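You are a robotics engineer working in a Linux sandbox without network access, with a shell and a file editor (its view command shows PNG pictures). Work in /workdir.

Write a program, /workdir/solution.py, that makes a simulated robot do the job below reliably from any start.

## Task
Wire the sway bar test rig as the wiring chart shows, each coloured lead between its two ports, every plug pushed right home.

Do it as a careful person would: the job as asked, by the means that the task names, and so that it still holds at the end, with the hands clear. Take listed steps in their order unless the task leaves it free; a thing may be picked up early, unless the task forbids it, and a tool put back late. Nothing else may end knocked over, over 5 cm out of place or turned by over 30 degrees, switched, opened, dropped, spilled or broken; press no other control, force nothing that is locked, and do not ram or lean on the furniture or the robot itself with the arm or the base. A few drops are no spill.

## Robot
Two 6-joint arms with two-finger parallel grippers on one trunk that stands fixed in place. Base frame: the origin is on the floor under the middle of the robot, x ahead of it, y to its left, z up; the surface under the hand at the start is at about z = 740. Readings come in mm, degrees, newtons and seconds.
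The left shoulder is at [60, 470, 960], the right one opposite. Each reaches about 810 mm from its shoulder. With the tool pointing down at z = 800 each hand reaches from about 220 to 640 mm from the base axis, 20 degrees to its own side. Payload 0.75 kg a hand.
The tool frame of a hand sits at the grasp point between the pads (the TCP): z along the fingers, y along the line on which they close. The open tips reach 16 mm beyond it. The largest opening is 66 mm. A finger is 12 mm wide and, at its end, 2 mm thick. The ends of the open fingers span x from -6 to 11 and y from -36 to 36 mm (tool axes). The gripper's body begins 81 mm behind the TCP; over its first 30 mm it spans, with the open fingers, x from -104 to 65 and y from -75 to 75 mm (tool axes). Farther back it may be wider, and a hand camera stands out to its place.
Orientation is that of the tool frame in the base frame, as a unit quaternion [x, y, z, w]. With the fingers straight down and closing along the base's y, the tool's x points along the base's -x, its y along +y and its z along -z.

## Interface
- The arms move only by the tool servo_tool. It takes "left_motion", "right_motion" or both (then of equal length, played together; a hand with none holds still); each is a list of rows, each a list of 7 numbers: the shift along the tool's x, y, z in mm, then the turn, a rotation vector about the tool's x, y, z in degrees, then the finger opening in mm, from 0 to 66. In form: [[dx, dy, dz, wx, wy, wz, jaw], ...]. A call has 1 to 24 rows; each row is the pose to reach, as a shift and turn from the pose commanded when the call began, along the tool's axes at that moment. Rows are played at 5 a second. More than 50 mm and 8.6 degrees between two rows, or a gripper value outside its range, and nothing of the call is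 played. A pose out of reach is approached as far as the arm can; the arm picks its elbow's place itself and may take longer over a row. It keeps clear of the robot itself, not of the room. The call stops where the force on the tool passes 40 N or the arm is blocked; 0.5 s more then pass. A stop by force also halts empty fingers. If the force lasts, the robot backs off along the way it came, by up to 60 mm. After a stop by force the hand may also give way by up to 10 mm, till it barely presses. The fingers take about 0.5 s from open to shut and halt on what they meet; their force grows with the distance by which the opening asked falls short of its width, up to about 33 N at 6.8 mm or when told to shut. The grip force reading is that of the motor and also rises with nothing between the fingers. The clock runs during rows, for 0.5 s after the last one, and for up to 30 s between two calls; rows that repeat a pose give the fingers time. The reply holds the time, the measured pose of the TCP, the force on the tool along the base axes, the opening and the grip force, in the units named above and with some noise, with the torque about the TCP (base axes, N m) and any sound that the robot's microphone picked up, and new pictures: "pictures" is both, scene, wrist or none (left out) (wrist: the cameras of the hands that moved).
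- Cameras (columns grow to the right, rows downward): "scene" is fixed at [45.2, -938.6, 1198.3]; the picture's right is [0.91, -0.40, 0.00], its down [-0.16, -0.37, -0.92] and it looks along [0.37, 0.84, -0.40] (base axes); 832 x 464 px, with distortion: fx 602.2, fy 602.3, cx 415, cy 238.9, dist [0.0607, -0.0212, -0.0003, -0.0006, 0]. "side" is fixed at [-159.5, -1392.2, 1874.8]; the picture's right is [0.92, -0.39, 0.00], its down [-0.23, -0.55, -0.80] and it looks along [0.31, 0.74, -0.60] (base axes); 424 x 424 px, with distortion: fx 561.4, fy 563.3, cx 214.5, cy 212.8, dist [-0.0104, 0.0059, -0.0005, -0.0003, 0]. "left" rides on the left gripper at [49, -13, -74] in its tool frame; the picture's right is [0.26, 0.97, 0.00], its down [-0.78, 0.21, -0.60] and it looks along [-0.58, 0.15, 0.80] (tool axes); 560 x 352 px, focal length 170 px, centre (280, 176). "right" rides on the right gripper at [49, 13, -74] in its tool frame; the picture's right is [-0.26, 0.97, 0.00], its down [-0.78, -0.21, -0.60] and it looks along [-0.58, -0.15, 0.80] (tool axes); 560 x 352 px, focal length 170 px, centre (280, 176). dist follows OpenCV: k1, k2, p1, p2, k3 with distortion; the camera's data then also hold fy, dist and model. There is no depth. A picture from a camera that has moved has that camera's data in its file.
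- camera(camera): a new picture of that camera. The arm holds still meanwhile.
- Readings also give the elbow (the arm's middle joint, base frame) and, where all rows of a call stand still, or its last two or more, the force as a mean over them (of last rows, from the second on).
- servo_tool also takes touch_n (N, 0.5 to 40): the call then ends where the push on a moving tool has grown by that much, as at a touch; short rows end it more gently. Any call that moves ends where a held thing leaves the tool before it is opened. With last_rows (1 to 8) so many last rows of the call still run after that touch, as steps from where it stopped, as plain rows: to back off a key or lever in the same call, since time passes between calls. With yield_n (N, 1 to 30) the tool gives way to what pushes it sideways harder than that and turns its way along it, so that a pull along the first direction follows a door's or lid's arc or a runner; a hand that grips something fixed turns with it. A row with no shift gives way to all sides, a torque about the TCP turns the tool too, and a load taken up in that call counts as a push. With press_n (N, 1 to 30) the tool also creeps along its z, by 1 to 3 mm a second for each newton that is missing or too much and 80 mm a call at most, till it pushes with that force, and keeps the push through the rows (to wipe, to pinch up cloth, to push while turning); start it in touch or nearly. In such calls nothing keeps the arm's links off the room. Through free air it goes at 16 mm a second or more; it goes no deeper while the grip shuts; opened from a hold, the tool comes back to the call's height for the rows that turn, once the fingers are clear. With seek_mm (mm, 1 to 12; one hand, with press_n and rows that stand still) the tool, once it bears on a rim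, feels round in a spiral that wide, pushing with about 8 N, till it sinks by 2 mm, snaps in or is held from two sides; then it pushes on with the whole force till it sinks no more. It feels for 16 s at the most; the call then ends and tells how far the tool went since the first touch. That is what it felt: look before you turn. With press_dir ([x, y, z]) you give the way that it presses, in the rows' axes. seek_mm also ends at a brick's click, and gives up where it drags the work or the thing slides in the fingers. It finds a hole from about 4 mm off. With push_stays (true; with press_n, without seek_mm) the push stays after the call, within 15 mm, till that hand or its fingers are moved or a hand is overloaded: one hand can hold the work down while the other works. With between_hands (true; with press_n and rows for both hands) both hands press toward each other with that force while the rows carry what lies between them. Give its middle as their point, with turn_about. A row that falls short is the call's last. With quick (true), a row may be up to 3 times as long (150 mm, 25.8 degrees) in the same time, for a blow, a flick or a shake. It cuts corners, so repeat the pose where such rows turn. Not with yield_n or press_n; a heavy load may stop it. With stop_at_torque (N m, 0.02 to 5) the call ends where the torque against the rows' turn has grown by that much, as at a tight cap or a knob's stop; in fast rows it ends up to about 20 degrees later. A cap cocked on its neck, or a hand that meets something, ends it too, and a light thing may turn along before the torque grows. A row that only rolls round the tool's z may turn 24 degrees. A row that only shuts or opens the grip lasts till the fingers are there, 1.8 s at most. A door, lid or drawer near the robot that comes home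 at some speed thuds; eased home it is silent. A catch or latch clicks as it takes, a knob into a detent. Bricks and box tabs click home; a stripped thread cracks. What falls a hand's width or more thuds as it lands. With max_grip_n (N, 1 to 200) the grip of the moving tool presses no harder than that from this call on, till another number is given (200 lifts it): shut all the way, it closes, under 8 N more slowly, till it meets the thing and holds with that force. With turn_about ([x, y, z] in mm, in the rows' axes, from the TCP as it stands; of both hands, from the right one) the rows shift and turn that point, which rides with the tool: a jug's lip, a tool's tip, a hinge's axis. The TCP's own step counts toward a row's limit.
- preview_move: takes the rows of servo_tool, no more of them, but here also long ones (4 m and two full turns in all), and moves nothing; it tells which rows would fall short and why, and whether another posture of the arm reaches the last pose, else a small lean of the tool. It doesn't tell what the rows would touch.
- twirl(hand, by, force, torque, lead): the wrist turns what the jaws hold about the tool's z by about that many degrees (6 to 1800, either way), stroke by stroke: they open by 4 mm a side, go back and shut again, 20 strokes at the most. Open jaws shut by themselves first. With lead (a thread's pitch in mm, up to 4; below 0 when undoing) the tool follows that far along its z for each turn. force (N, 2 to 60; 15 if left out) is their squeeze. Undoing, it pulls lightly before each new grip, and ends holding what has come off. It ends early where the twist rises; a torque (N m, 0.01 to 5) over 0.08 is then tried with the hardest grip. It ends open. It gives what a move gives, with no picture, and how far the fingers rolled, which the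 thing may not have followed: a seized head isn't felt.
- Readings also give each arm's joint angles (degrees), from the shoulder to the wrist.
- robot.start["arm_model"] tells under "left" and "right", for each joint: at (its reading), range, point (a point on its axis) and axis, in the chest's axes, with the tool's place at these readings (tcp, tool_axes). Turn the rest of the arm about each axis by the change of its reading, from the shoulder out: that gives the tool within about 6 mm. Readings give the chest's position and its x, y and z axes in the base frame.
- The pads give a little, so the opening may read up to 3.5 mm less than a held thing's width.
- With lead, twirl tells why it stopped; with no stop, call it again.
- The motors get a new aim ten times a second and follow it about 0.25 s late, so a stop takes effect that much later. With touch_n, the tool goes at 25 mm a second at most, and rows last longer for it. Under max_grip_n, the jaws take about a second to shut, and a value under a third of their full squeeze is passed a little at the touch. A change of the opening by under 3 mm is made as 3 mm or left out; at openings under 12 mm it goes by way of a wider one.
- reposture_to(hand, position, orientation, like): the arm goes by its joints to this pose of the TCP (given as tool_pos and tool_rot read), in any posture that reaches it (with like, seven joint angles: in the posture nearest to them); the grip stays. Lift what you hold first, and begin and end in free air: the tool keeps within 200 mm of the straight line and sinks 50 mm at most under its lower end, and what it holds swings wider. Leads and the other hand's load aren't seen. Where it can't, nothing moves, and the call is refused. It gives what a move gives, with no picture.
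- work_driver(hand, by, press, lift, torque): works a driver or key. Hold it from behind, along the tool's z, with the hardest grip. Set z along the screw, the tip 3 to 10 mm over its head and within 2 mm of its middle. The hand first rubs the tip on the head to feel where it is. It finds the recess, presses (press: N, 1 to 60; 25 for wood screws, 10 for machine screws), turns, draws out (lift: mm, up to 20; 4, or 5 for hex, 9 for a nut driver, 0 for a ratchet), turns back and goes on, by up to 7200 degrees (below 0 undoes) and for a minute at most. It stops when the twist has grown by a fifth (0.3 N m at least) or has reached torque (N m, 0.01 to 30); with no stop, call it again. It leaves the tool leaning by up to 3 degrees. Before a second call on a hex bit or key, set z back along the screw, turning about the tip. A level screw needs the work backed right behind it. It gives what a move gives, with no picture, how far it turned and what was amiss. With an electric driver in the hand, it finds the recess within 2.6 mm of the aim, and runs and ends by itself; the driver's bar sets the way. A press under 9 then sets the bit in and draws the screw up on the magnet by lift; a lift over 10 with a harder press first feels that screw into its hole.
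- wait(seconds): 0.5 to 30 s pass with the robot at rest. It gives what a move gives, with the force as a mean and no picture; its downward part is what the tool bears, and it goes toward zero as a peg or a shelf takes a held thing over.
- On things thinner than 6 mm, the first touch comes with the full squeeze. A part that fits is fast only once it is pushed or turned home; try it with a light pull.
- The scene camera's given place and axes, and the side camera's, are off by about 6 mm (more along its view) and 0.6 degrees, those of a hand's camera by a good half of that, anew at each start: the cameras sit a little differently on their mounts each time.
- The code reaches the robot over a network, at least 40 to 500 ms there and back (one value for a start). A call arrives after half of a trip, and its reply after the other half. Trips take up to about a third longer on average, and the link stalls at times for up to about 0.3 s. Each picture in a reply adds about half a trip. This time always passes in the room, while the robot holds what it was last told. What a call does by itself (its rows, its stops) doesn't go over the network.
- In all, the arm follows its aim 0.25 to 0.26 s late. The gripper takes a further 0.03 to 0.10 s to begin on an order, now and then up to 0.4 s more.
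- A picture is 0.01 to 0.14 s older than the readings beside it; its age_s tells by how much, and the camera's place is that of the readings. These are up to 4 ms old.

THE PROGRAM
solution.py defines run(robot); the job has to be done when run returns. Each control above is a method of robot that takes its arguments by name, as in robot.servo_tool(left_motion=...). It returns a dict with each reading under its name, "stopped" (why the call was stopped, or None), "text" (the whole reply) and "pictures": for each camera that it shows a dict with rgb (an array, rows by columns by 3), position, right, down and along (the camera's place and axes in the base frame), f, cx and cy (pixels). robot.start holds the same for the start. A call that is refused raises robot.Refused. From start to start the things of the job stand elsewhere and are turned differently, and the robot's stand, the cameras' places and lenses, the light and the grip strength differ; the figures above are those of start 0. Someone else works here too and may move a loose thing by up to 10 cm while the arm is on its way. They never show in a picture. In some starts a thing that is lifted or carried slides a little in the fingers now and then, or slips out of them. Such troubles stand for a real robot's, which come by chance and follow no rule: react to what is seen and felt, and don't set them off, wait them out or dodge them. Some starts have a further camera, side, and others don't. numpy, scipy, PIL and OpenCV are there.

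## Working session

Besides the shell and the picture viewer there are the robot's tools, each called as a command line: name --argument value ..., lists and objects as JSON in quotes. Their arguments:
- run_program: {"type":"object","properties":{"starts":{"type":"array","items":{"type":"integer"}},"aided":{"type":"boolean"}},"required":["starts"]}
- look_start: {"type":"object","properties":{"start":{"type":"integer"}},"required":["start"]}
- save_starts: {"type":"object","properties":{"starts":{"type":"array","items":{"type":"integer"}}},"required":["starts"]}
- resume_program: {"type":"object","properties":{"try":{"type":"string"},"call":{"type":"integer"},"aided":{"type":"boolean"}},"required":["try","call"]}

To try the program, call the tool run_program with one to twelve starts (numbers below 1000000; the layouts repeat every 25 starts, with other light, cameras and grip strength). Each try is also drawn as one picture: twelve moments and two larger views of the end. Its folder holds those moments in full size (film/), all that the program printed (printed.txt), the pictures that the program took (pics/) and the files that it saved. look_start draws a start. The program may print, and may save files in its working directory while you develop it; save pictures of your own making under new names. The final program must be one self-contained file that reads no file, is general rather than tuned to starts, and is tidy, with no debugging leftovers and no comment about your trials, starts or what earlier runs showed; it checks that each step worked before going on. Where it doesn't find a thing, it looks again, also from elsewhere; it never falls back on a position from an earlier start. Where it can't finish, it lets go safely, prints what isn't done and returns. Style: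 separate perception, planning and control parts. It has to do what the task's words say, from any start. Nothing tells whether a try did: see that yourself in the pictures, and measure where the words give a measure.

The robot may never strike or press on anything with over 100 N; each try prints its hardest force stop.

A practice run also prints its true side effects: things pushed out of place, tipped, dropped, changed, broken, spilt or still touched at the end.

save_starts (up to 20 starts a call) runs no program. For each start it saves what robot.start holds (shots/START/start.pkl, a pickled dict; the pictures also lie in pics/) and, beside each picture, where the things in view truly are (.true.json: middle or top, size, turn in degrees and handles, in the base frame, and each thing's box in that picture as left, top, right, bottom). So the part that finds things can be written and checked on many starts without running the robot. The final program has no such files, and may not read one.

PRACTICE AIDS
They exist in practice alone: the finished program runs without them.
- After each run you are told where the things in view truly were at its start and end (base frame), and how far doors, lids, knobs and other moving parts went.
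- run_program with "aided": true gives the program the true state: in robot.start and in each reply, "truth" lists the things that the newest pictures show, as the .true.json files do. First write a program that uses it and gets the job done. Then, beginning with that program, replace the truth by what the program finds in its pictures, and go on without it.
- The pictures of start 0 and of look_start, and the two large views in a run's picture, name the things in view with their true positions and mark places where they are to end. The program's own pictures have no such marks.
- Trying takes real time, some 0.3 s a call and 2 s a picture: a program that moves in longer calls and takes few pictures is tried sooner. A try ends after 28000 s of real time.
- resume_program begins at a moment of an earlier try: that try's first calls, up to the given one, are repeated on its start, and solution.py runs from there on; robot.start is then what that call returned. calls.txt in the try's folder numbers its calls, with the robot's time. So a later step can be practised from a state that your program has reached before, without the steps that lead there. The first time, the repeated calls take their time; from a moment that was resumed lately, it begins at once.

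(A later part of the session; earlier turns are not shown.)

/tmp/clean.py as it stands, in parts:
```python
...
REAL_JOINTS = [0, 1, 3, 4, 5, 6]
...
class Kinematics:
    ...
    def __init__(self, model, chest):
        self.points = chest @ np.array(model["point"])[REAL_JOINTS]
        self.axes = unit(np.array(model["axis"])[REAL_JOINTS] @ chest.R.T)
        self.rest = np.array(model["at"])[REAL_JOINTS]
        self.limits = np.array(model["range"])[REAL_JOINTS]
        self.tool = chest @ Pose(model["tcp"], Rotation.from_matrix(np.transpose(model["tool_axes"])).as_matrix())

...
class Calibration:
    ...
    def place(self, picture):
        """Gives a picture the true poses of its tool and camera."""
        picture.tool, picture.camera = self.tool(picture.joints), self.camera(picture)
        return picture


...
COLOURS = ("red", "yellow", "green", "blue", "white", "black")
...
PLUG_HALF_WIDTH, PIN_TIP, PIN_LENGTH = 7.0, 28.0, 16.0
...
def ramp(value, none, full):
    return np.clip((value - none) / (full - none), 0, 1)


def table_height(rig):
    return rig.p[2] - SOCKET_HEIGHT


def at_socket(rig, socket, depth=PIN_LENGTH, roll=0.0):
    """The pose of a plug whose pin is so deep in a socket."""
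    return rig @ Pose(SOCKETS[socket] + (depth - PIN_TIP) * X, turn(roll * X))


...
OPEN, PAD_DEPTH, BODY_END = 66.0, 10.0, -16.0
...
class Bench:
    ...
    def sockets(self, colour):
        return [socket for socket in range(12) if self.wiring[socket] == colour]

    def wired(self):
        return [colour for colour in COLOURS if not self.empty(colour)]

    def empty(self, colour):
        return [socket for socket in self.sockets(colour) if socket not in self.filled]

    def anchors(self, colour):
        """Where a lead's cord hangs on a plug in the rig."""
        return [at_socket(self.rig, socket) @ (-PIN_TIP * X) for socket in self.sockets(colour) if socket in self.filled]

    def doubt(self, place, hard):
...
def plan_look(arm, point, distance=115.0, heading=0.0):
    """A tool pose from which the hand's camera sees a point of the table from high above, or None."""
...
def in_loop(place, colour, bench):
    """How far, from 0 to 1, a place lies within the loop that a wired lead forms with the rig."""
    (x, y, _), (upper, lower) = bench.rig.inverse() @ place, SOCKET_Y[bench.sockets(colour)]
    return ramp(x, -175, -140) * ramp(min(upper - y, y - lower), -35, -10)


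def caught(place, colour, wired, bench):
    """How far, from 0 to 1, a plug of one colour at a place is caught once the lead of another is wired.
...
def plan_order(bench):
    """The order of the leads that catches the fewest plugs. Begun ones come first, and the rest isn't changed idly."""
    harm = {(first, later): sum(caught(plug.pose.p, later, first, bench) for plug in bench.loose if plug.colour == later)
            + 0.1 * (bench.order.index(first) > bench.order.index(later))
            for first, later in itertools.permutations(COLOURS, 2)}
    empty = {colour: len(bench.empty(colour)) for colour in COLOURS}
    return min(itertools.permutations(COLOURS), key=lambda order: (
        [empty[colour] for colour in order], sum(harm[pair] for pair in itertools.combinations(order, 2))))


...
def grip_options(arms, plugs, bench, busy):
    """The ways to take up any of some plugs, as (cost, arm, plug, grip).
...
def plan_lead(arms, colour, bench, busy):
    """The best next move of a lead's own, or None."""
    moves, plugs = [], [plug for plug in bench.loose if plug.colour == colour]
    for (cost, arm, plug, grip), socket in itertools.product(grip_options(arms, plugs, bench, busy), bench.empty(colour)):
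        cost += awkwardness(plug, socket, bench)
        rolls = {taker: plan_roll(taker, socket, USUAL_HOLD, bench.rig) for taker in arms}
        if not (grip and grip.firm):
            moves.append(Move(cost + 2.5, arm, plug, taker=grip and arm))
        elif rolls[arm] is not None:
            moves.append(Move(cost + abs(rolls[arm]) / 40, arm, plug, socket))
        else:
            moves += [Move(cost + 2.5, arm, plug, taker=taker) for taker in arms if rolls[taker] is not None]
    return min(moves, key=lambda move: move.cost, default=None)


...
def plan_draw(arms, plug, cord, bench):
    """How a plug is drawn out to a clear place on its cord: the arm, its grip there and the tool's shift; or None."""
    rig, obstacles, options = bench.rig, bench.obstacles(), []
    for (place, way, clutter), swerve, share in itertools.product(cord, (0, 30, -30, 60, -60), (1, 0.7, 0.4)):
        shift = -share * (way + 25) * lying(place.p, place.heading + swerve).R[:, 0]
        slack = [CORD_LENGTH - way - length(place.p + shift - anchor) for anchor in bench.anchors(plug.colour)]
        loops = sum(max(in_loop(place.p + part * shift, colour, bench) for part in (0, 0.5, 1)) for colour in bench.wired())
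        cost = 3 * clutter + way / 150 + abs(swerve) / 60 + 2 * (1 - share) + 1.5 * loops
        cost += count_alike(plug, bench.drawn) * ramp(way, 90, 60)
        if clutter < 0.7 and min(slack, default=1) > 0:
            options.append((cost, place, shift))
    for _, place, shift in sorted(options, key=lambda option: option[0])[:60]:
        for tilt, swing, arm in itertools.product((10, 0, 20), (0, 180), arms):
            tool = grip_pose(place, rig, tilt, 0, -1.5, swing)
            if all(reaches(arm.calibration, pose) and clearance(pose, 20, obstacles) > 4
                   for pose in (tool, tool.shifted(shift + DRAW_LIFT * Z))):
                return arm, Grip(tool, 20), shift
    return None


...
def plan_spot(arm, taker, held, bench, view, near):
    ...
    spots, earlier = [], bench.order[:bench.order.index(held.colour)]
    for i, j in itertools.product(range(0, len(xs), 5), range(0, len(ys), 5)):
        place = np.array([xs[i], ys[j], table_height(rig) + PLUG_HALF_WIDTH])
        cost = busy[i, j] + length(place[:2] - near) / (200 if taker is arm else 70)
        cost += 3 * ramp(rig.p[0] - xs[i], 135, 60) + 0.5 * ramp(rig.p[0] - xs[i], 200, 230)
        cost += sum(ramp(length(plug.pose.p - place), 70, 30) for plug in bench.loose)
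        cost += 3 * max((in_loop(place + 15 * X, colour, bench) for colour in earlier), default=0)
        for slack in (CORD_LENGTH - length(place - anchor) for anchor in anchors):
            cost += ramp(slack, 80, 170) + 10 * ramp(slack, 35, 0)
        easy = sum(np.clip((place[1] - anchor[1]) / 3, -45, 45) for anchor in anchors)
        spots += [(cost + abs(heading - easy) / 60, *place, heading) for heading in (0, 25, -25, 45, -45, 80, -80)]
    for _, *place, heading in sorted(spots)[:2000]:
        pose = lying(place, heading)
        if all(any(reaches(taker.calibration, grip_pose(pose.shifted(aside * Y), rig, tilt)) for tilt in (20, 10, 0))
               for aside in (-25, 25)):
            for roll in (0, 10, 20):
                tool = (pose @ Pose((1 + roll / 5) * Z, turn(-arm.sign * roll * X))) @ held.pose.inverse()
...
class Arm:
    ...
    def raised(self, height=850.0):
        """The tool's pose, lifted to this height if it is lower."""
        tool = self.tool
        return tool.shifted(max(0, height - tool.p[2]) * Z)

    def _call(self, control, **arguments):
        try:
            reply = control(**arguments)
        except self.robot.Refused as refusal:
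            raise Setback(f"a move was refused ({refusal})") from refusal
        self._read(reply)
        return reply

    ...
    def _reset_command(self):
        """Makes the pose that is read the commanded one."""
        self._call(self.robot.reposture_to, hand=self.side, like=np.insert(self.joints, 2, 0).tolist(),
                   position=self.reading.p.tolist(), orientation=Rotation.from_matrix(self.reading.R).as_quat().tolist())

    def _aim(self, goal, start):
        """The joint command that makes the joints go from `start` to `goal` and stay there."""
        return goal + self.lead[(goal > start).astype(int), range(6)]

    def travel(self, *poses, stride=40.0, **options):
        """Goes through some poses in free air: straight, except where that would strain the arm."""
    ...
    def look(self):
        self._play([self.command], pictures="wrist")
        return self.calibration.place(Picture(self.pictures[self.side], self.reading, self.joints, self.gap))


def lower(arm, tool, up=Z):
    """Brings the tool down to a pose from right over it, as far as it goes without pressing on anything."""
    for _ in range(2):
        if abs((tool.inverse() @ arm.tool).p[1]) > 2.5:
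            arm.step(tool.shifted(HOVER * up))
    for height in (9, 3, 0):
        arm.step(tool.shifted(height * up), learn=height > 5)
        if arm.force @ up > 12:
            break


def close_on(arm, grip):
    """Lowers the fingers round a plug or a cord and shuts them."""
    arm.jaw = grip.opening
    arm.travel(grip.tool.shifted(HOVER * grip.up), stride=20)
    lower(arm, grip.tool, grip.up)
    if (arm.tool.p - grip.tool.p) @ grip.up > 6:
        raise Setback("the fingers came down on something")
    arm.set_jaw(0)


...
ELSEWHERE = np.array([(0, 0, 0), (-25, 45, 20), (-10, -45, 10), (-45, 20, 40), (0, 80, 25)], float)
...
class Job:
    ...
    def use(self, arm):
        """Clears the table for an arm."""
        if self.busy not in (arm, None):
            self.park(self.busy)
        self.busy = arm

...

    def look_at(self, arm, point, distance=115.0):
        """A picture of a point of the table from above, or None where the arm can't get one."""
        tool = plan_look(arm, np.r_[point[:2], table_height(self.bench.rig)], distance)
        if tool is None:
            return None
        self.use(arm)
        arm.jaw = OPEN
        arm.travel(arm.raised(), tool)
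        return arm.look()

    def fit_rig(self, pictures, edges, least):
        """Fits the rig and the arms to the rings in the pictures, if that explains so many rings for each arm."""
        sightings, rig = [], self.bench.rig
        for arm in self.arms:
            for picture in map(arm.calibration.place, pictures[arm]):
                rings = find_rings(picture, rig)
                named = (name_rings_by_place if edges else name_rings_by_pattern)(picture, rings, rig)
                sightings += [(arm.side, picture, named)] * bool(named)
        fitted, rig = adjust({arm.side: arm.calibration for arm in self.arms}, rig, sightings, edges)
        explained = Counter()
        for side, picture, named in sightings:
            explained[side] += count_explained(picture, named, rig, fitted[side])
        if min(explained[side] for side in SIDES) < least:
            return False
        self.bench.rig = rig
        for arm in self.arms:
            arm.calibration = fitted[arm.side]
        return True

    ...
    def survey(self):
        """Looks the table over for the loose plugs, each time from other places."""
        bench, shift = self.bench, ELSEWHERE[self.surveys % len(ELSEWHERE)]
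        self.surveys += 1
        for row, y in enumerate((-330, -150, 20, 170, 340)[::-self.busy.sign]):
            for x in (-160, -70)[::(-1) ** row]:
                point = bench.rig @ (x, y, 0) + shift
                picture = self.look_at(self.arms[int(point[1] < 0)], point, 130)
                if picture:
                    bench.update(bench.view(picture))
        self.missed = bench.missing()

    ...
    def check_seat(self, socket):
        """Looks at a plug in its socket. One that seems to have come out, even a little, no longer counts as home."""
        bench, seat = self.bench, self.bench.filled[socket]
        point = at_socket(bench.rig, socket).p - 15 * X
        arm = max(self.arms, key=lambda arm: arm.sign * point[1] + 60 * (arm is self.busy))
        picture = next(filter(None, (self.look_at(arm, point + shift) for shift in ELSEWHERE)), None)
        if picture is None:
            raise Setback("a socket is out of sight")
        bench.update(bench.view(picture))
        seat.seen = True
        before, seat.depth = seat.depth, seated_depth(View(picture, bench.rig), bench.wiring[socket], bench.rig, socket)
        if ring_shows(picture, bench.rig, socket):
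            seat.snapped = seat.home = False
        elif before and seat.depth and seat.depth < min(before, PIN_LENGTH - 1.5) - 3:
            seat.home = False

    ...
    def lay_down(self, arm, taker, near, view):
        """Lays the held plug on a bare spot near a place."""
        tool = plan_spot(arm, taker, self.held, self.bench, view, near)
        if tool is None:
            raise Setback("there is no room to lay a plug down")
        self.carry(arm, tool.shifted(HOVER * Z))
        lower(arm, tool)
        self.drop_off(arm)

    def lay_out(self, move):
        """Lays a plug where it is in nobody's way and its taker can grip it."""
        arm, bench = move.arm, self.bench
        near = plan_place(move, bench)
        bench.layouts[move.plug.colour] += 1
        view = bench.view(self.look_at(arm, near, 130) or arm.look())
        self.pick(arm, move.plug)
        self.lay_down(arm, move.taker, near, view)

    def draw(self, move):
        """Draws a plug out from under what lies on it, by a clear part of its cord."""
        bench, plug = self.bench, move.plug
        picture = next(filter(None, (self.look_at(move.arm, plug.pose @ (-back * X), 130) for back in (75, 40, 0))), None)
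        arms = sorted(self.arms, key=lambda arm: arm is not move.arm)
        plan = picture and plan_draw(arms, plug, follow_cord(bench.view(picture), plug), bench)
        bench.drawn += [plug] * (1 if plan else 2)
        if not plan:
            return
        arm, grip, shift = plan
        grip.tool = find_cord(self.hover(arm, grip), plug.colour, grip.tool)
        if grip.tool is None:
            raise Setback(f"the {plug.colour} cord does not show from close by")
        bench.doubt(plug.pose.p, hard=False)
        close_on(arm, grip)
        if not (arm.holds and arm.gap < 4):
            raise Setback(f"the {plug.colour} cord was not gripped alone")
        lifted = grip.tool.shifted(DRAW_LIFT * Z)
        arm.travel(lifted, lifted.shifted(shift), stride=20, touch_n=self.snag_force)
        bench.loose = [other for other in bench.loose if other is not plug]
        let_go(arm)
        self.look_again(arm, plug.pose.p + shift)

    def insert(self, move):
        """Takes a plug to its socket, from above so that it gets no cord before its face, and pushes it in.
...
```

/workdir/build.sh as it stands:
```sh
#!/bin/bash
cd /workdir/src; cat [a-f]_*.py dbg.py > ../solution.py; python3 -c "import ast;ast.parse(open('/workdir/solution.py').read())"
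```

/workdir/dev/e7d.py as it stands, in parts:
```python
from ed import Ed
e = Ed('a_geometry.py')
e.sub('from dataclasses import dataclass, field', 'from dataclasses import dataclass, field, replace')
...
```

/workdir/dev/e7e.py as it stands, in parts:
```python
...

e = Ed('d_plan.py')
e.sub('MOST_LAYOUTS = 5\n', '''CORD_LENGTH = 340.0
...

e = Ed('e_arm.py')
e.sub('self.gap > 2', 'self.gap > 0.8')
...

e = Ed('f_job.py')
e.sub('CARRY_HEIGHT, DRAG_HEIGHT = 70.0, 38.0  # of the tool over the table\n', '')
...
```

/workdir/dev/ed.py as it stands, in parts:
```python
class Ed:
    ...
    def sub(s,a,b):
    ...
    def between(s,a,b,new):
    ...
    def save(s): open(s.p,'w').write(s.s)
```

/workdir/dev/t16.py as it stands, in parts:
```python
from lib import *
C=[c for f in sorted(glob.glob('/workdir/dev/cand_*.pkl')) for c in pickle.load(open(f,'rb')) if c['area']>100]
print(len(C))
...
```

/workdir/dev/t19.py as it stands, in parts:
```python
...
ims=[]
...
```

```bash
cd /workdir/dev; cat > /tmp/e8c.py <<'E'
import sys; sys.path.insert(0,'/workdir/dev')
from ed import Ed
e=Ed('a_geometry.py'); e.sub('''        self.limits = np.array(model["range"])[REAL_JOINTS]\n''',''); e.save()
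e=Ed('d_plan.py')
e.sub('''        return [at_socket(self.rig, socket) @ (-PIN_TIP * X) for socket in self.sockets(colour) if socket in self.filled]
''','''        return [at_socket(self.rig, socket) @ (-PIN_TIP * X) for socket in self.filled if self.wiring[socket] == colour]
''')
e.between('''    harm = {''','''    empty = {''','''    harm = Counter({(first, later): 0.1 for later, first in itertools.combinations(bench.order, 2)})
    for plug, first in itertools.product(bench.loose, COLOURS):
        harm[first, plug.colour] += caught(plug.pose.p, plug.colour, first, bench)
''')
e.sub('''    moves, plugs = [], [plug for plug in bench.loose if plug.colour == colour]
    for (cost, arm, plug, grip), socket in itertools.product(grip_options(arms, plugs, bench, busy), bench.empty(colour)):
''','''    moves, options = [], grip_options(arms, [plug for plug in bench.loose if plug.colour == colour], bench, busy)
    for (cost, arm, plug, grip), socket in itertools.product(options, bench.empty(colour)):
''')
e.sub('''        loops = sum(max(in_loop(place.p + part * shift, colour, bench) for part in (0, 0.5, 1)) for colour in bench.wired())
''','''        passed = np.linspace(place.p, place.p + shift, 3)
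        loops = sum(max(in_loop(point, colour, bench) for point in passed) for colour in bench.wired())
''')
e.sub("ramp(slack, 80, 170)","ramp(slack, 70, 160)")
e.save()
e=Ed('e_arm.py')
e.between('''        self._call(self.robot.reposture_to''','''    def _aim''','''        orientation, posture = Rotation.from_matrix(self.reading.R).as_quat(), np.insert(self.joints, 2, 0)
        self._call(self.robot.reposture_to, hand=self.side, position=self.reading.p.tolist(),
                   orientation=orientation.tolist(), like=posture.tolist())

''')
e.sub("def lower(arm","def come_down(arm"); e.sub("    lower(arm, grip.tool","    come_down(arm, grip.tool")
e.save()
e=Ed('f_job.py')
e.sub("        lower(arm, tool)","        come_down(arm, tool)")
e.between('''    def look_at(self''','''    def fit_rig''','''    def look_at(self, arm, *points, distance=115.0):
        """A picture from above of the first of some points of the table that the arm can get one of, or None."""
        for point in points:
            tool = plan_look(arm, np.r_[point[:2], table_height(self.bench.rig)], distance)
            if tool:
                self.use(arm)
                arm.jaw = OPEN
                arm.travel(arm.raised(), tool)
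                return arm.look()
        return None

''')
e.sub("point, 130)","point, distance=130)")
e.sub("next(filter(None, (self.look_at(arm, point + shift) for shift in ELSEWHERE)), None)","self.look_at(arm, *point + ELSEWHERE)")
e.sub("self.look_at(arm, near, 130)","self.look_at(arm, near, distance=130)")
e.sub("next(filter(None, (self.look_at(move.arm, plug.pose @ (-back * X), 130) for back in (75, 40, 0))), None)","self.look_at(move.arm, *plug.pose @ np.outer((-75, -40, 0), X), distance=130)")
e.save()
E
python3 /tmp/e8c.py; cd /workdir; python3 dev/clean.py /tmp/clean.py; grep -n "def plan_order" -A10 src/d_plan.py; grep -n "look_at(" src/f_job.py; cd dev; python3 t19.py | cut -c1-140 | head -4; cat t4.py | head -30
```

```text
1813 lines
236:def plan_order(bench):
237-    """The order of the leads that catches the fewest plugs. Begun ones come first, and the rest isn't changed idly."""
238-    harm = Counter({(first, later): 0.1 for later, first in itertools.combinations(bench.order, 2)})
239-    for plug, first in itertools.product(bench.loose, COLOURS):
240-        harm[first, plug.colour] += caught(plug.pose.p, plug.colour, first, bench)
241-    empty = {colour: len(bench.empty(colour)) for colour in COLOURS}
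242-    return min(itertools.permutations(COLOURS), key=lambda order: (
243-        [empty[colour] for colour in order], sum(harm[pair] for pair in itertools.combinations(order, 2))))
244-
245-
246-def awkwardness(plug, socket, bench):
55:    def look_at(self, arm, *points, distance=115.0):
125:                picture = self.look_at(self.arms[int(point[1] < 0)], point, distance=130)
133:        picture = self.look_at(arm, point)
149:        picture = self.look_at(arm, *point + ELSEWHERE)
234:        view = bench.view(self.look_at(arm, near, distance=130) or arm.look())
241:        picture = self.look_at(move.arm, *plug.pose @ np.outer((-75, -40, 0), X), distance=130)
028_start100 [0, 1, 2, 3, 4, 7, 8] 320   spot [400.7 -90.  748.4] -45.00 -> [341. -30. 748.] -45 0.2
028_start102 [0, 1, 2, 3, 4, 5, 7, 8, 10] 477   spot [ 401.  -100.   749.8] -45.00 -> [341. -30. 748.] -45 0.3
028_start103 [0, 1, 2, 3, 4, 7, 8] 316   spot [399.8 -90.  746.6] -45.00 -> [340. -20. 747.] -45 0.2
028_start104 [0, 1, 2, 4, 7, 8] 321   spot [ 399.  -100.   750.7] -45.00 -> [339. -30. 749.] -45 0.2
from lib import *
import time
class A: pass
for run in sys.argv[1:] or ['014_start%d'%i for i in (0,2,4,7,9,11)]:
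    P,rig,cal,log=loadrun(run); arms=[]
    for s in SIDES:
        a=A(); a.side=s; a.sign=SIDES[s]; a.calibration=cal[s]; arms.append(a)
    b=Bench(rig,'red yellow red white black green yellow black white blue green blue'.split())
    for p in P[21:31]: b.update(b.view(p))
    print(run,len(b.loose)); busy=arms[0]; out=[]; t=time.time()
    for k in range(20):
        m=plan_move(arms,b,busy) if b.loose else None
        if not m: break
        busy=m.arm; b.loose=[p for p in b.loose if p is not m.plug]
        out.append('%s %s%s>%s %.1f'%(m.arm.side[0],m.plug.colour,m.plug.pose.p[:2].round().astype(int).tolist(),m.socket,m.cost))
        if m.taker:
            near=plan_place(m,b); p=min(P[21:31],key=lambda p:length(p.tool.p[:2]-near))
            tool=plan_spot(m.arm,m.taker,Plug(m.plug.colour,USUAL_HOLD),b,b.view(p),near); q=tool@USUAL_HOLD; out.append('spot %s %d'%(q.p[:2].round(),q.heading))
            b.loose.append(Plug(m.plug.colour,lying(q.p,q.heading),1,400,0*AROUND_X))
        else: b.filled[m.socket]=Seat()
    print(' | '.join(out).replace(', ',','),round(time.time()-t))
```

```bash
cd /workdir; ./build.sh; rm -rf dev/src_v5; cp -r src dev/src_v5
```

```text
(no output)
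```

run_program --starts '[125,127,128,129,130,131,132,133,134,135,136,151]'

```text
start 125: the program ran to its end; ended at 1017 s after 547 calls; force stops 0; side effects: none; picture: runs/029_start125/film.png
truly, at the start (base frame, mm): red test lead middle [307.0, 10.0, 743.0]; red plug middle [414.0, 90.0, 747.0], turned -65.0 degrees; red plug middle [437.0, 38.0, 747.0], turned -65.0 degrees; yellow test lead middle [324.0, 208.0, 743.0]; yellow plug middle [450.0, 249.0, 747.0], turned -84.0 degrees; yellow plug middle [456.0, 193.0, 747.0], turned -84.0 degrees; black test lead middle [353.0, -103.0, 744.0]; black plug middle [489.0, -122.0, 747.0], turned -109.0 degrees; black plug middle [460.0, -171.0, 747.0], turned -108.0 degrees; white test lead middle [291.0, -89.0, 744.0]; white plug middle [405.0, -30.0, 747.0], turned -72.0 degrees; white plug middle [426.0, -79.0, 747.0], turned -83.0 degrees; blue test lead middle [406.0, -517.0, 743.0]; blue plug middle [511.0, -435.0, 747.0], turned -64.0 degrees; blue plug middle [535.0, -486.0, 747.0], turned -64.0 degrees; green test lead middle [364.0, -349.0, 743.0]
truly, at the end (base frame, mm): red test lead middle [401.0, 139.0, 757.0]; red plug middle [528.0, 200.0, 776.0], turned -90.0 degrees; red plug middle [528.0, 75.0, 776.0], turned -90.0 degrees; yellow test lead middle [441.0, 2.0, 769.0]; yellow plug middle [528.0, 155.0, 776.0], turned -90.0 degrees; yellow plug middle [528.0, -140.0, 776.0], turned -138.0 degrees; black test lead middle [406.0, -101.0, 755.0]; black plug middle [528.0, -15.0, 776.0], turned -90.0 degrees; black plug middle [528.0, -185.0, 776.0], turned -90.0 degrees; white test lead middle [418.0, -98.0, 757.0]; white plug middle [528.0, 30.0,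 776.0], turned -90.0 degrees; white plug middle [528.0, -230.0, 776.0], turned -90.0 degrees; blue test lead middle [402.0, -335.0, 757.0]; blue plug middle [528.0, -275.0, 776.0], turned -90.0 degrees; blue plug middle [528.0, -400.0, 776.0], turned -90.0 degrees; green test lead middle [427.0, -207.0, 759.0]
All six leads are wired as the chart shows, and all twelve plugs have snapped home.
calls 548 clock 1016.6 real 1289 setbacks 0

start 127: the program ran to its end; ended at 1926 s after 900 calls; force stops 0; side effects: none; picture: runs/029_start127/film.png
truly, at the start (base frame, mm): red test lead middle [320.0, 57.0, 744.0]; red plug middle [443.0, 119.0, 747.0], turned -74.0 degrees; red plug middle [447.0, 66.0, 747.0], turned -73.0 degrees; yellow test lead middle [333.0, 138.0, 743.0]; yellow plug middle [434.0, 223.0, 747.0], turned -61.0 degrees; yellow plug middle [462.0, 175.0, 747.0], turned -61.0 degrees; black test lead middle [345.0, -65.0, 744.0]; black plug middle [464.0, -121.0, 747.0], turned -127.0 degrees; black plug middle [432.0, -166.0, 747.0], turned -128.0 degrees; white test lead middle [295.0, -9.0, 744.0]; white plug middle [417.0, 11.0, 747.0], turned -94.0 degrees; white plug middle [431.0, -22.0, 747.0], turned -88.0 degrees; blue test lead middle [347.0, -435.0, 743.0]; blue plug middle [477.0, -410.0, 747.0], turned -91.0 degrees; blue plug middle [476.0, -466.0, 747.0], turned -91.0 degrees; green test lead middle [384.0, -318.0, 743.0]
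truly, at the end (base frame, mm): red test lead middle [402.0, 132.0, 757.0]; red plug middle [528.0, 200.0, 776.0], turned -90.0 degrees; red plug middle [528.0, 75.0, 776.0], turned -91.0 degrees; yellow test lead middle [455.0, -5.0, 769.0]; yellow plug middle [528.0, 155.0, 776.0], turned -89.0 degrees; yellow plug middle [528.0, -140.0, 776.0], turned -90.0 degrees; black test lead middle [408.0, -90.0, 753.0]; black plug middle [528.0, -15.0, 776.0], turned -90.0 degrees; black plug middle [528.0, -185.0, 776.0], turned -90.0 degrees; white test lead middle [419.0, -98.0, 754.0]; white plug middle [528.0, 30.0, 776.0], turned -90.0 degrees; white plug middle [528.0, -230.0, 776.0], turned -90.0 degrees; blue test lead middle [402.0, -335.0, 757.0]; blue plug middle [528.0, -275.0, 776.0], turned -90.0 degrees; blue plug middle [528.0, -400.0, 776.0], turned -90.0 degrees; green test lead middle [426.0, -207.0, 758.0]
All six leads are wired as the chart shows, and all twelve plugs have snapped home.
calls 899 clock 1925.9 real 2238 setbacks 3

start 128: the program ran to its end; ended at 1438 s after 735 calls; force stops 0; side effects: none; picture: runs/029_start128/film.png
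truly, at the start (base frame, mm): red test lead middle [360.0, 5.0, 743.0]; red plug middle [465.0, 86.0, 747.0], turned -65.0 degrees; red plug middle [489.0, 35.0, 747.0], turned -65.0 degrees; yellow test lead middle [368.0, 304.0, 743.0]; yellow plug middle [501.0, 293.0, 747.0], turned -107.0 degrees; yellow plug middle [485.0, 239.0, 747.0], turned -107.0 degrees; black test lead middle [359.0, -123.0, 744.0]; black plug middle [487.0, -160.0, 747.0], turned -118.0 degrees; black plug middle [459.0, -209.0, 747.0], turned -118.0 degrees; white test lead middle [331.0, -90.0, 743.0]; white plug middle [452.0, -38.0, 747.0], turned -78.0 degrees; white plug middle [464.0, -90.0, 747.0], turned -80.0 degrees; blue test lead middle [371.0, -357.0, 744.0]; blue plug middle [494.0, -408.0, 747.0], turned -121.0 degrees; blue plug middle [462.0, -454.0, 747.0], turned -127.0 degrees; green test lead middle [365.0, -371.0, 745.0]
truly, at the end (base frame, mm): red test lead middle [409.0, 111.0, 758.0]; red plug middle [528.0, 200.0, 776.0], turned -89.0 degrees; red plug middle [528.0, 75.0, 776.0], turned -90.0 degrees; yellow test lead middle [430.0, 19.0, 758.0]; yellow plug middle [528.0, 155.0, 776.0], turned -90.0 degrees; yellow plug middle [528.0, -140.0, 776.0], turned -91.0 degrees; black test lead middle [406.0, -98.0, 755.0]; black plug middle [528.0, -15.0, 776.0], turned -90.0 degrees; black plug middle [528.0, -185.0, 776.0], turned -90.0 degrees; white test lead middle [419.0, -100.0, 756.0]; white plug middle [528.0, 30.0, 776.0], turned -90.0 degrees; white plug middle [528.0, -230.0, 776.0], turned -90.0 degrees; blue test lead middle [414.0, -303.0, 757.0]; blue plug middle [528.0, -275.0, 776.0], turned -90.0 degrees; blue plug middle [528.0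, -400.0, 776.0], turned -91.0 degrees; green test lead middle [429.0, -205.0, 759.0]
All six leads are wired as the chart shows, and all twelve plugs have snapped home.
calls 736 clock 1438.4 real 1818 setbacks 1

start 129: the program ran to its end; ended at 1241 s after 675 calls; force stops 0; side effects: none; picture: runs/029_start129/film.png
truly, at the start (base frame, mm): red test lead middle [287.0, 100.0, 743.0]; red plug middle [424.0, 114.0, 747.0], turned -94.0 degrees; red plug middle [409.0, 71.0, 747.0], turned -89.0 degrees; yellow test lead middle [282.0, 197.0, 743.0]; yellow plug middle [408.0, 238.0, 747.0], turned -84.0 degrees; yellow plug middle [414.0, 182.0, 747.0], turned -84.0 degrees; black test lead middle [347.0, -104.0, 743.0]; black plug middle [477.0, -132.0, 747.0], turned -114.0 degrees; black plug middle [454.0, -183.0, 747.0], turned -114.0 degrees; white test lead middle [296.0, 22.0, 743.0]; white plug middle [426.0, -4.0, 747.0], turned -112.0 degrees; white plug middle [405.0, -52.0, 747.0], turned -116.0 degrees; blue test lead middle [318.0, -409.0, 743.0]; blue plug middle [449.0, -388.0, 747.0], turned -93.0 degrees; blue plug middle [446.0, -444.0, 747.0], turned -93.0 degrees; green test lead middle [305.0, -286.0, 743.0]
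truly, at the end (base frame, mm): red test lead middle [402.0, 140.0, 756.0]; red plug middle [528.0, 200.0, 776.0], turned -90.0 degrees; red plug middle [528.0, 75.0, 776.0], turned -90.0 degrees; yellow test lead middle [467.0, -11.0, 763.0]; yellow plug middle [528.0, 155.0, 776.0], turned -89.0 degrees; yellow plug middle [528.0, -140.0, 776.0], turned -90.0 degrees; black test lead middle [407.0, -100.0, 753.0]; black plug middle [528.0, -15.0, 776.0], turned -90.0 degrees; black plug middle [528.0, -185.0, 776.0], turned -90.0 degrees; white test lead middle [418.0, -100.0, 757.0]; white plug middle [528.0, 30.0, 776.0], turned -90.0 degrees; white plug middle [528.0, -230.0, 776.0], turned -90.0 degrees; blue test lead middle [402.0, -334.0, 757.0]; blue plug middle [528.0, -275.0, 776.0], turned -90.0 degrees; blue plug middle [528.0, -400.0, 776.0], turned -90.0 degrees; green test lead middle [426.0, -207.0, 760.0]
All six leads are wired as the chart shows, and all twelve plugs have snapped home.
calls 676 clock 1241.1 real 1563 setbacks 3

start 130: the program ran to its end; ended at 1698 s after 859 calls; force stops 0; side effects: none; picture: runs/029_start130/film.png
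truly, at the start (base frame, mm): red test lead middle [291.0, 151.0, 744.0]; red plug middle [426.0, 123.0, 747.0], turned -112.0 degrees; red plug middle [394.0, 75.0, 747.0], turned -112.0 degrees; yellow test lead middle [268.0, 132.0, 744.0]; yellow plug middle [371.0, 224.0, 747.0], turned -57.0 degrees; yellow plug middle [391.0, 168.0, 747.0], turned -60.0 degrees; black test lead middle [335.0, -92.0, 743.0]; black plug middle [457.0, -144.0, 747.0], turned -121.0 degrees; black plug middle [425.0, -190.0, 747.0], turned -127.0 degrees; white test lead middle [282.0, -17.0, 744.0]; white plug middle [416.0, 2.0, 747.0], turned -97.0 degrees; white plug middle [406.0, -61.0, 747.0], turned -93.0 degrees; blue test lead middle [269.0, -368.0, 743.0]; blue plug middle [402.0, -385.0, 747.0], turned -112.0 degrees; blue plug middle [381.0, -436.0, 747.0], turned -112.0 degrees; green test lead middle [295.0, -275.0, 743.0]
truly, at the end (base frame, mm): red test lead middle [401.0, 136.0, 758.0]; red plug middle [528.0, 200.0, 776.0], turned -90.0 degrees; red plug middle [528.0, 75.0, 776.0], turned -90.0 degrees; yellow test lead middle [461.0, -9.0, 766.0]; yellow plug middle [528.0, 155.0, 776.0], turned -89.0 degrees; yellow plug middle [528.0, -140.0, 776.0], turned -90.0 degrees; black test lead middle [406.0, -99.0, 754.0]; black plug middle [528.0, -15.0, 776.0], turned -90.0 degrees; black plug middle [528.0, -185.0, 776.0], turned -90.0 degrees; white test lead middle [448.0, -107.0, 764.0]; white plug middle [528.0, 30.0, 776.0], turned -90.0 degrees; white plug middle [528.0, -230.0, 776.0], turned -90.0 degrees; blue test lead middle [402.0, -341.0, 757.0]; blue plug middle [528.0, -275.0, 776.0], turned -90.0 degrees; blue plug middle [528.0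, -400.0, 776.0], turned -90.0 degrees; green test lead middle [450.0, -207.0, 766.0]
All six leads are wired as the chart shows, and all twelve plugs have snapped home.
calls 860 clock 1697.8 real 2061 setbacks 4

start 131: the program ran to its end; ended at 1190 s after 635 calls; force stops 0; side effects: none; picture: runs/029_start131/film.png
truly, at the start (base frame, mm): red test lead middle [321.0, 58.0, 744.0]; red plug middle [451.0, 92.0, 747.0], turned -87.0 degrees; red plug middle [450.0, 36.0, 747.0], turned -90.0 degrees; yellow test lead middle [321.0, 234.0, 743.0]; yellow plug middle [451.0, 207.0, 747.0], turned -114.0 degrees; yellow plug middle [428.0, 155.0, 747.0], turned -114.0 degrees; black test lead middle [334.0, -218.0, 743.0]; black plug middle [449.0, -153.0, 747.0], turned -73.0 degrees; black plug middle [466.0, -207.0, 747.0], turned -73.0 degrees; white test lead middle [299.0, -8.0, 744.0]; white plug middle [424.0, -3.0, 747.0], turned -101.0 degrees; white plug middle [429.0, -54.0, 747.0], turned -98.0 degrees; blue test lead middle [328.0, -510.0, 743.0]; blue plug middle [420.0, -415.0, 747.0], turned -56.0 degrees; blue plug middle [451.0, -461.0, 747.0], turned -56.0 degrees; green test lead middle [367.0, -352.0, 743.0]
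truly, at the end (base frame, mm): red test lead middle [402.0, 132.0, 757.0]; red plug middle [528.0, 200.0, 776.0], turned -90.0 degrees; red plug middle [528.0, 75.0, 776.0], turned -90.0 degrees; yellow test lead middle [436.0, -2.0, 765.0]; yellow plug middle [528.0, -140.0, 776.0], turned -90.0 degrees; yellow plug middle [528.0, 155.0, 776.0], turned -89.0 degrees; black test lead middle [406.0, -97.0, 755.0]; black plug middle [528.0, -15.0, 776.0], turned -90.0 degrees; black plug middle [528.0, -185.0, 776.0], turned -90.0 degrees; white test lead middle [419.0, -99.0, 756.0]; white plug middle [528.0, 30.0, 776.0], turned -89.0 degrees; white plug middle [528.0, -230.0, 776.0], turned -90.0 degrees; blue test lead middle [402.0, -334.0, 757.0]; blue plug middle [528.0, -275.0, 776.0], turned -90.0 degrees; blue plug middle [528.0, -400.0, 776.0], turned -90.0 degrees; green test lead middle [427.0, -201.0, 763.0]
All six leads are wired as the chart shows, and all twelve plugs have snapped home.
calls 636 clock 1189.9 real 1517 setbacks 0

start 132: the program ran to its end; ended at 2052 s after 1132 calls; force stops 2, the hardest at 40 N; side effects: none; picture: runs/029_start132/film.png
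truly, at the start (base frame, mm): red test lead middle [364.0, 108.0, 743.0]; red plug middle [495.0, 131.0, 747.0], turned -92.0 degrees; red plug middle [493.0, 75.0, 747.0], turned -92.0 degrees; yellow test lead middle [369.0, 245.0, 743.0]; yellow plug middle [496.0, 284.0, 747.0], turned -85.0 degrees; yellow plug middle [501.0, 229.0, 747.0], turned -85.0 degrees; black test lead middle [319.0, -170.0, 758.0]; black plug middle [449.0, -164.0, 747.0], turned -175.0 degrees; black plug middle [438.0, -221.0, 747.0], turned -63.0 degrees; white test lead middle [329.0, -106.0, 743.0]; white plug middle [443.0, -41.0, 747.0], turned -74.0 degrees; white plug middle [462.0, -94.0, 747.0], turned -76.0 degrees; blue test lead middle [351.0, -456.0, 743.0]; blue plug middle [467.0, -393.0, 747.0], turned -74.0 degrees; blue plug middle [483.0, -447.0, 747.0], turned -74.0 degrees; green test lead middle [373.0, -343.0, 743.0]
truly, at the end (base frame, mm): red test lead middle [402.0, 135.0, 756.0]; red plug middle [528.0, 200.0, 776.0], turned -90.0 degrees; red plug middle [528.0, 75.0, 776.0], turned -90.0 degrees; yellow test lead middle [461.0, -18.0, 771.0]; yellow plug middle [528.0, 155.0, 776.0], turned -90.0 degrees; yellow plug middle [528.0, -140.0, 776.0], turned 90.0 degrees; black test lead middle [405.0, -100.0, 755.0]; black plug middle [528.0, -15.0, 776.0], turned -90.0 degrees; black plug middle [528.0, -185.0, 776.0], turned -90.0 degrees; white test lead middle [495.0, -74.0, 773.0]; white plug middle [528.0, 30.0, 776.0], turned -90.0 degrees; white plug middle [528.0, -230.0, 776.0], turned -91.0 degrees; blue test lead middle [402.0, -335.0, 757.0]; blue plug middle [528.0, -275.0, 776.0], turned -90.0 degrees; blue plug middle [528.0,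 -400.0, 776.0], turned -91.0 degrees; green test lead middle [426.0, -209.0, 758.0]
Not done: the green plug is not pushed right home in port 6 from the left.
calls 1133 clock 2052.4 real 3248 setbacks 6

start 133: the program ran to its end; ended at 1019 s after 572 calls; force stops 0; side effects: none; picture: runs/029_start133/film.png
truly, at the start (base frame, mm): red test lead middle [378.0, 170.0, 744.0]; red plug middle [506.0, 127.0, 747.0], turned -121.0 degrees; red plug middle [469.0, 75.0, 747.0], turned -120.0 degrees; yellow test lead middle [359.0, 188.0, 744.0]; yellow plug middle [470.0, 256.0, 747.0], turned -76.0 degrees; yellow plug middle [494.0, 203.0, 747.0], turned -70.0 degrees; black test lead middle [339.0, -185.0, 743.0]; black plug middle [448.0, -109.0, 747.0], turned -67.0 degrees; black plug middle [469.0, -161.0, 747.0], turned -67.0 degrees; white test lead middle [339.0, -52.0, 743.0]; white plug middle [452.0, 17.0, 747.0], turned -71.0 degrees; white plug middle [470.0, -36.0, 747.0], turned -71.0 degrees; blue test lead middle [269.0, -432.0, 744.0]; blue plug middle [382.0, -364.0, 747.0], turned -75.0 degrees; blue plug middle [407.0, -434.0, 747.0], turned -80.0 degrees; green test lead middle [343.0, -382.0, 743.0]
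truly, at the end (base frame, mm): red test lead middle [403.0, 131.0, 754.0]; red plug middle [528.0, 200.0, 776.0], turned -90.0 degrees; red plug middle [528.0, 75.0, 776.0], turned -90.0 degrees; yellow test lead middle [477.0, -5.0, 769.0]; yellow plug middle [528.0, 155.0, 776.0], turned -89.0 degrees; yellow plug middle [528.0, -140.0, 776.0], turned -58.0 degrees; black test lead middle [406.0, -101.0, 753.0]; black plug middle [528.0, -15.0, 776.0], turned -90.0 degrees; black plug middle [528.0, -185.0, 776.0], turned -90.0 degrees; white test lead middle [418.0, -100.0, 758.0]; white plug middle [528.0, 30.0, 776.0], turned -90.0 degrees; white plug middle [528.0, -230.0, 776.0], turned -90.0 degrees; blue test lead middle [413.0, -334.0, 758.0]; blue plug middle [528.0, -400.0, 776.0], turned -90.0 degrees; blue plug middle [528.0, -275.0, 776.0], turned -90.0 degrees; green test lead middle [427.0, -206.0, 759.0]
All six leads are wired as the chart shows, and all twelve plugs have snapped home.
calls 573 clock 1018.6 real 1382 setbacks 0

start 134: the program ran to its end; ended at 1427 s after 752 calls; force stops 1, the hardest at 40 N; side effects: none; picture: runs/029_start134/film.png
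truly, at the start (base frame, mm): red test lead middle [376.0, 113.0, 743.0]; red plug middle [505.0, 83.0, 747.0], turned -115.0 degrees; red plug middle [481.0, 32.0, 747.0], turned -117.0 degrees; yellow test lead middle [320.0, 209.0, 743.0]; yellow plug middle [461.0, 188.0, 747.0], turned -107.0 degrees; yellow plug middle [428.0, 168.0, 747.0], turned -92.0 degrees; black test lead middle [371.0, -179.0, 743.0]; black plug middle [501.0, -153.0, 747.0], turned -91.0 degrees; black plug middle [500.0, -209.0, 747.0], turned -91.0 degrees; white test lead middle [372.0, -19.0, 743.0]; white plug middle [505.0, -26.0, 747.0], turned -105.0 degrees; white plug middle [490.0, -80.0, 747.0], turned -106.0 degrees; blue test lead middle [336.0, -452.0, 744.0]; blue plug middle [463.0, -411.0, 747.0], turned -83.0 degrees; blue plug middle [467.0, -467.0, 747.0], turned -87.0 degrees; green test lead middle [329.0, -372.0, 743.0]
truly, at the end (base frame, mm): red test lead middle [401.0, 139.0, 757.0]; red plug middle [528.0, 200.0, 776.0], turned -90.0 degrees; red plug middle [528.0, 75.0, 776.0], turned -90.0 degrees; yellow test lead middle [468.0, -22.0, 772.0]; yellow plug middle [528.0, 155.0, 776.0], turned -89.0 degrees; yellow plug middle [528.0, -140.0, 776.0], turned -119.0 degrees; black test lead middle [406.0, -97.0, 755.0]; black plug middle [528.0, -15.0, 776.0], turned -90.0 degrees; black plug middle [528.0, -185.0, 776.0], turned -90.0 degrees; white test lead middle [418.0, -100.0, 757.0]; white plug middle [528.0, 30.0, 776.0], turned -90.0 degrees; white plug middle [528.0, -230.0, 776.0], turned -90.0 degrees; blue test lead middle [402.0, -335.0, 757.0]; blue plug middle [528.0, -275.0, 776.0], turned -90.0 degrees; blue plug middle [528.0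, -400.0, 776.0], turned -90.0 degrees; green test lead middle [427.0, -207.0, 758.0]
All six leads are wired as the chart shows, and all twelve plugs have snapped home.
calls 753 clock 1426.6 real 1761 setbacks 1

start 135: the program ran to its end; ended at 1071 s after 537 calls; force stops 0; side effects: none; picture: runs/029_start135/film.png
truly, at the start (base frame, mm): red test lead middle [322.0, 40.0, 743.0]; red plug middle [432.0, 114.0, 747.0], turned -68.0 degrees; red plug middle [453.0, 62.0, 747.0], turned -68.0 degrees; yellow test lead middle [314.0, 291.0, 743.0]; yellow plug middle [443.0, 260.0, 747.0], turned -116.0 degrees; yellow plug middle [419.0, 210.0, 747.0], turned -116.0 degrees; black test lead middle [290.0, -113.0, 743.0]; black plug middle [420.0, -136.0, 747.0], turned -115.0 degrees; black plug middle [398.0, -190.0, 747.0], turned -111.0 degrees; white test lead middle [383.0, -139.0, 744.0]; white plug middle [497.0, -71.0, 747.0], turned -72.0 degrees; white plug middle [513.0, -124.0, 747.0], turned -71.0 degrees; blue test lead middle [375.0, -529.0, 743.0]; blue plug middle [466.0, -431.0, 747.0], turned -55.0 degrees; blue plug middle [498.0, -477.0, 747.0], turned -55.0 degrees; green test lead middle [359.0, -293.0, 743.0]
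truly, at the end (base frame, mm): red test lead middle [401.0, 136.0, 758.0]; red plug middle [528.0, 200.0, 776.0], turned -90.0 degrees; red plug middle [528.0, 75.0, 776.0], turned -90.0 degrees; yellow test lead middle [442.0, 8.0, 764.0]; yellow plug middle [528.0, -140.0, 776.0], turned -91.0 degrees; yellow plug middle [528.0, 155.0, 776.0], turned -89.0 degrees; black test lead middle [405.0, -97.0, 756.0]; black plug middle [528.0, -15.0, 776.0], turned -90.0 degrees; black plug middle [528.0, -185.0, 776.0], turned -91.0 degrees; white test lead middle [418.0, -100.0, 757.0]; white plug middle [528.0, 30.0, 776.0], turned -90.0 degrees; white plug middle [528.0, -230.0, 776.0], turned -90.0 degrees; blue test lead middle [402.0, -335.0, 757.0]; blue plug middle [528.0, -275.0, 776.0], turned -90.0 degrees; blue plug middle [528.0, -400.0, 776.0], turned -90.0 degrees; green test lead middle [426.0, -207.0, 760.0]
All six leads are wired as the chart shows, and all twelve plugs have snapped home.
calls 538 clock 1070.7 real 1385 setbacks 0

start 136: the program ran to its end; ended at 1106 s after 597 calls; force stops 0; side effects: none; picture: runs/029_start136/film.png
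truly, at the start (base frame, mm): red test lead middle [378.0, 42.0, 744.0]; red plug middle [502.0, 81.0, 747.0], turned -87.0 degrees; red plug middle [505.0, 25.0, 747.0], turned -87.0 degrees; yellow test lead middle [298.0, 105.0, 743.0]; yellow plug middle [428.0, 131.0, 747.0], turned -90.0 degrees; yellow plug middle [428.0, 75.0, 747.0], turned -90.0 degrees; black test lead middle [324.0, -92.0, 743.0]; black plug middle [446.0, -144.0, 747.0], turned -125.0 degrees; black plug middle [414.0, -190.0, 747.0], turned -125.0 degrees; white test lead middle [284.0, 20.0, 743.0]; white plug middle [417.0, 19.0, 747.0], turned -102.0 degrees; white plug middle [405.0, -36.0, 747.0], turned -102.0 degrees; blue test lead middle [403.0, -484.0, 743.0]; blue plug middle [508.0, -403.0, 747.0], turned -65.0 degrees; blue plug middle [532.0, -453.0, 747.0], turned -65.0 degrees; green test lead middle [310.0, -310.0, 743.0]
truly, at the end (base frame, mm): red test lead middle [429.0, 90.0, 756.0]; red plug middle [528.0, 200.0, 776.0], turned -90.0 degrees; red plug middle [528.0, 75.0, 776.0], turned -90.0 degrees; yellow test lead middle [463.0, 1.0, 766.0]; yellow plug middle [528.0, 155.0, 776.0], turned -89.0 degrees; yellow plug middle [528.0, -140.0, 776.0], turned -90.0 degrees; black test lead middle [406.0, -99.0, 754.0]; black plug middle [528.0, -15.0, 776.0], turned -90.0 degrees; black plug middle [528.0, -185.0, 776.0], turned -90.0 degrees; white test lead middle [452.0, -107.0, 768.0]; white plug middle [528.0, 30.0, 776.0], turned -90.0 degrees; white plug middle [528.0, -230.0, 776.0], turned -90.0 degrees; blue test lead middle [402.0, -335.0, 757.0]; blue plug middle [528.0, -275.0, 776.0], turned -90.0 degrees; blue plug middle [528.0, -400.0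, 776.0], turned -90.0 degrees; green test lead middle [427.0, -207.0, 758.0]
All six leads are wired as the chart shows, and all twelve plugs have snapped home.
calls 598 clock 1106.0 real 1558 setbacks 1

start 151: the program ran to its end; ended at 1296 s after 575 calls; force stops 0; side effects: none; picture: runs/029_start151/film.png
truly, at the start (base frame, mm): red test lead middle [291.0, 69.0, 743.0]; red plug middle [420.0, 103.0, 747.0], turned -87.0 degrees; red plug middle [422.0, 47.0, 747.0], turned -87.0 degrees; yellow test lead middle [395.0, 266.0, 743.0]; yellow plug middle [525.0, 293.0, 747.0], turned -90.0 degrees; yellow plug middle [525.0, 237.0, 747.0], turned -90.0 degrees; black test lead middle [354.0, -187.0, 743.0]; black plug middle [485.0, -165.0, 747.0], turned -93.0 degrees; black plug middle [483.0, -221.0, 747.0], turned -93.0 degrees; white test lead middle [292.0, -100.0, 743.0]; white plug middle [404.0, -29.0, 747.0], turned -70.0 degrees; white plug middle [423.0, -81.0, 747.0], turned -70.0 degrees; blue test lead middle [308.0, -380.0, 743.0]; blue plug middle [440.0, -385.0, 747.0], turned -104.0 degrees; blue plug middle [426.0, -439.0, 747.0], turned -104.0 degrees; green test lead middle [377.0, -309.0, 743.0]
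truly, at the end (base frame, mm): red test lead middle [402.0, 133.0, 755.0]; red plug middle [528.0, 200.0, 776.0], turned -90.0 degrees; red plug middle [528.0, 75.0, 776.0], turned -90.0 degrees; yellow test lead middle [470.0, 4.0, 769.0]; yellow plug middle [528.0, 155.0, 776.0], turned -89.0 degrees; yellow plug middle [528.0, -140.0, 776.0], turned -69.0 degrees; black test lead middle [406.0, -98.0, 755.0]; black plug middle [528.0, -15.0, 776.0], turned -90.0 degrees; black plug middle [528.0, -185.0, 776.0], turned -90.0 degrees; white test lead middle [418.0, -99.0, 757.0]; white plug middle [528.0, 30.0, 776.0], turned -89.0 degrees; white plug middle [528.0, -230.0, 776.0], turned -90.0 degrees; blue test lead middle [402.0, -335.0, 757.0]; blue plug middle [528.0, -275.0, 776.0], turned -90.0 degrees; blue plug middle [528.0, -400.0, 776.0], turned -90.0 degrees; green test lead middle [426.0, -205.0, 760.0]
All six leads are wired as the chart shows, and all twelve plugs have snapped home.
calls 576 clock 1295.5 real 1557 setbacks 0
```

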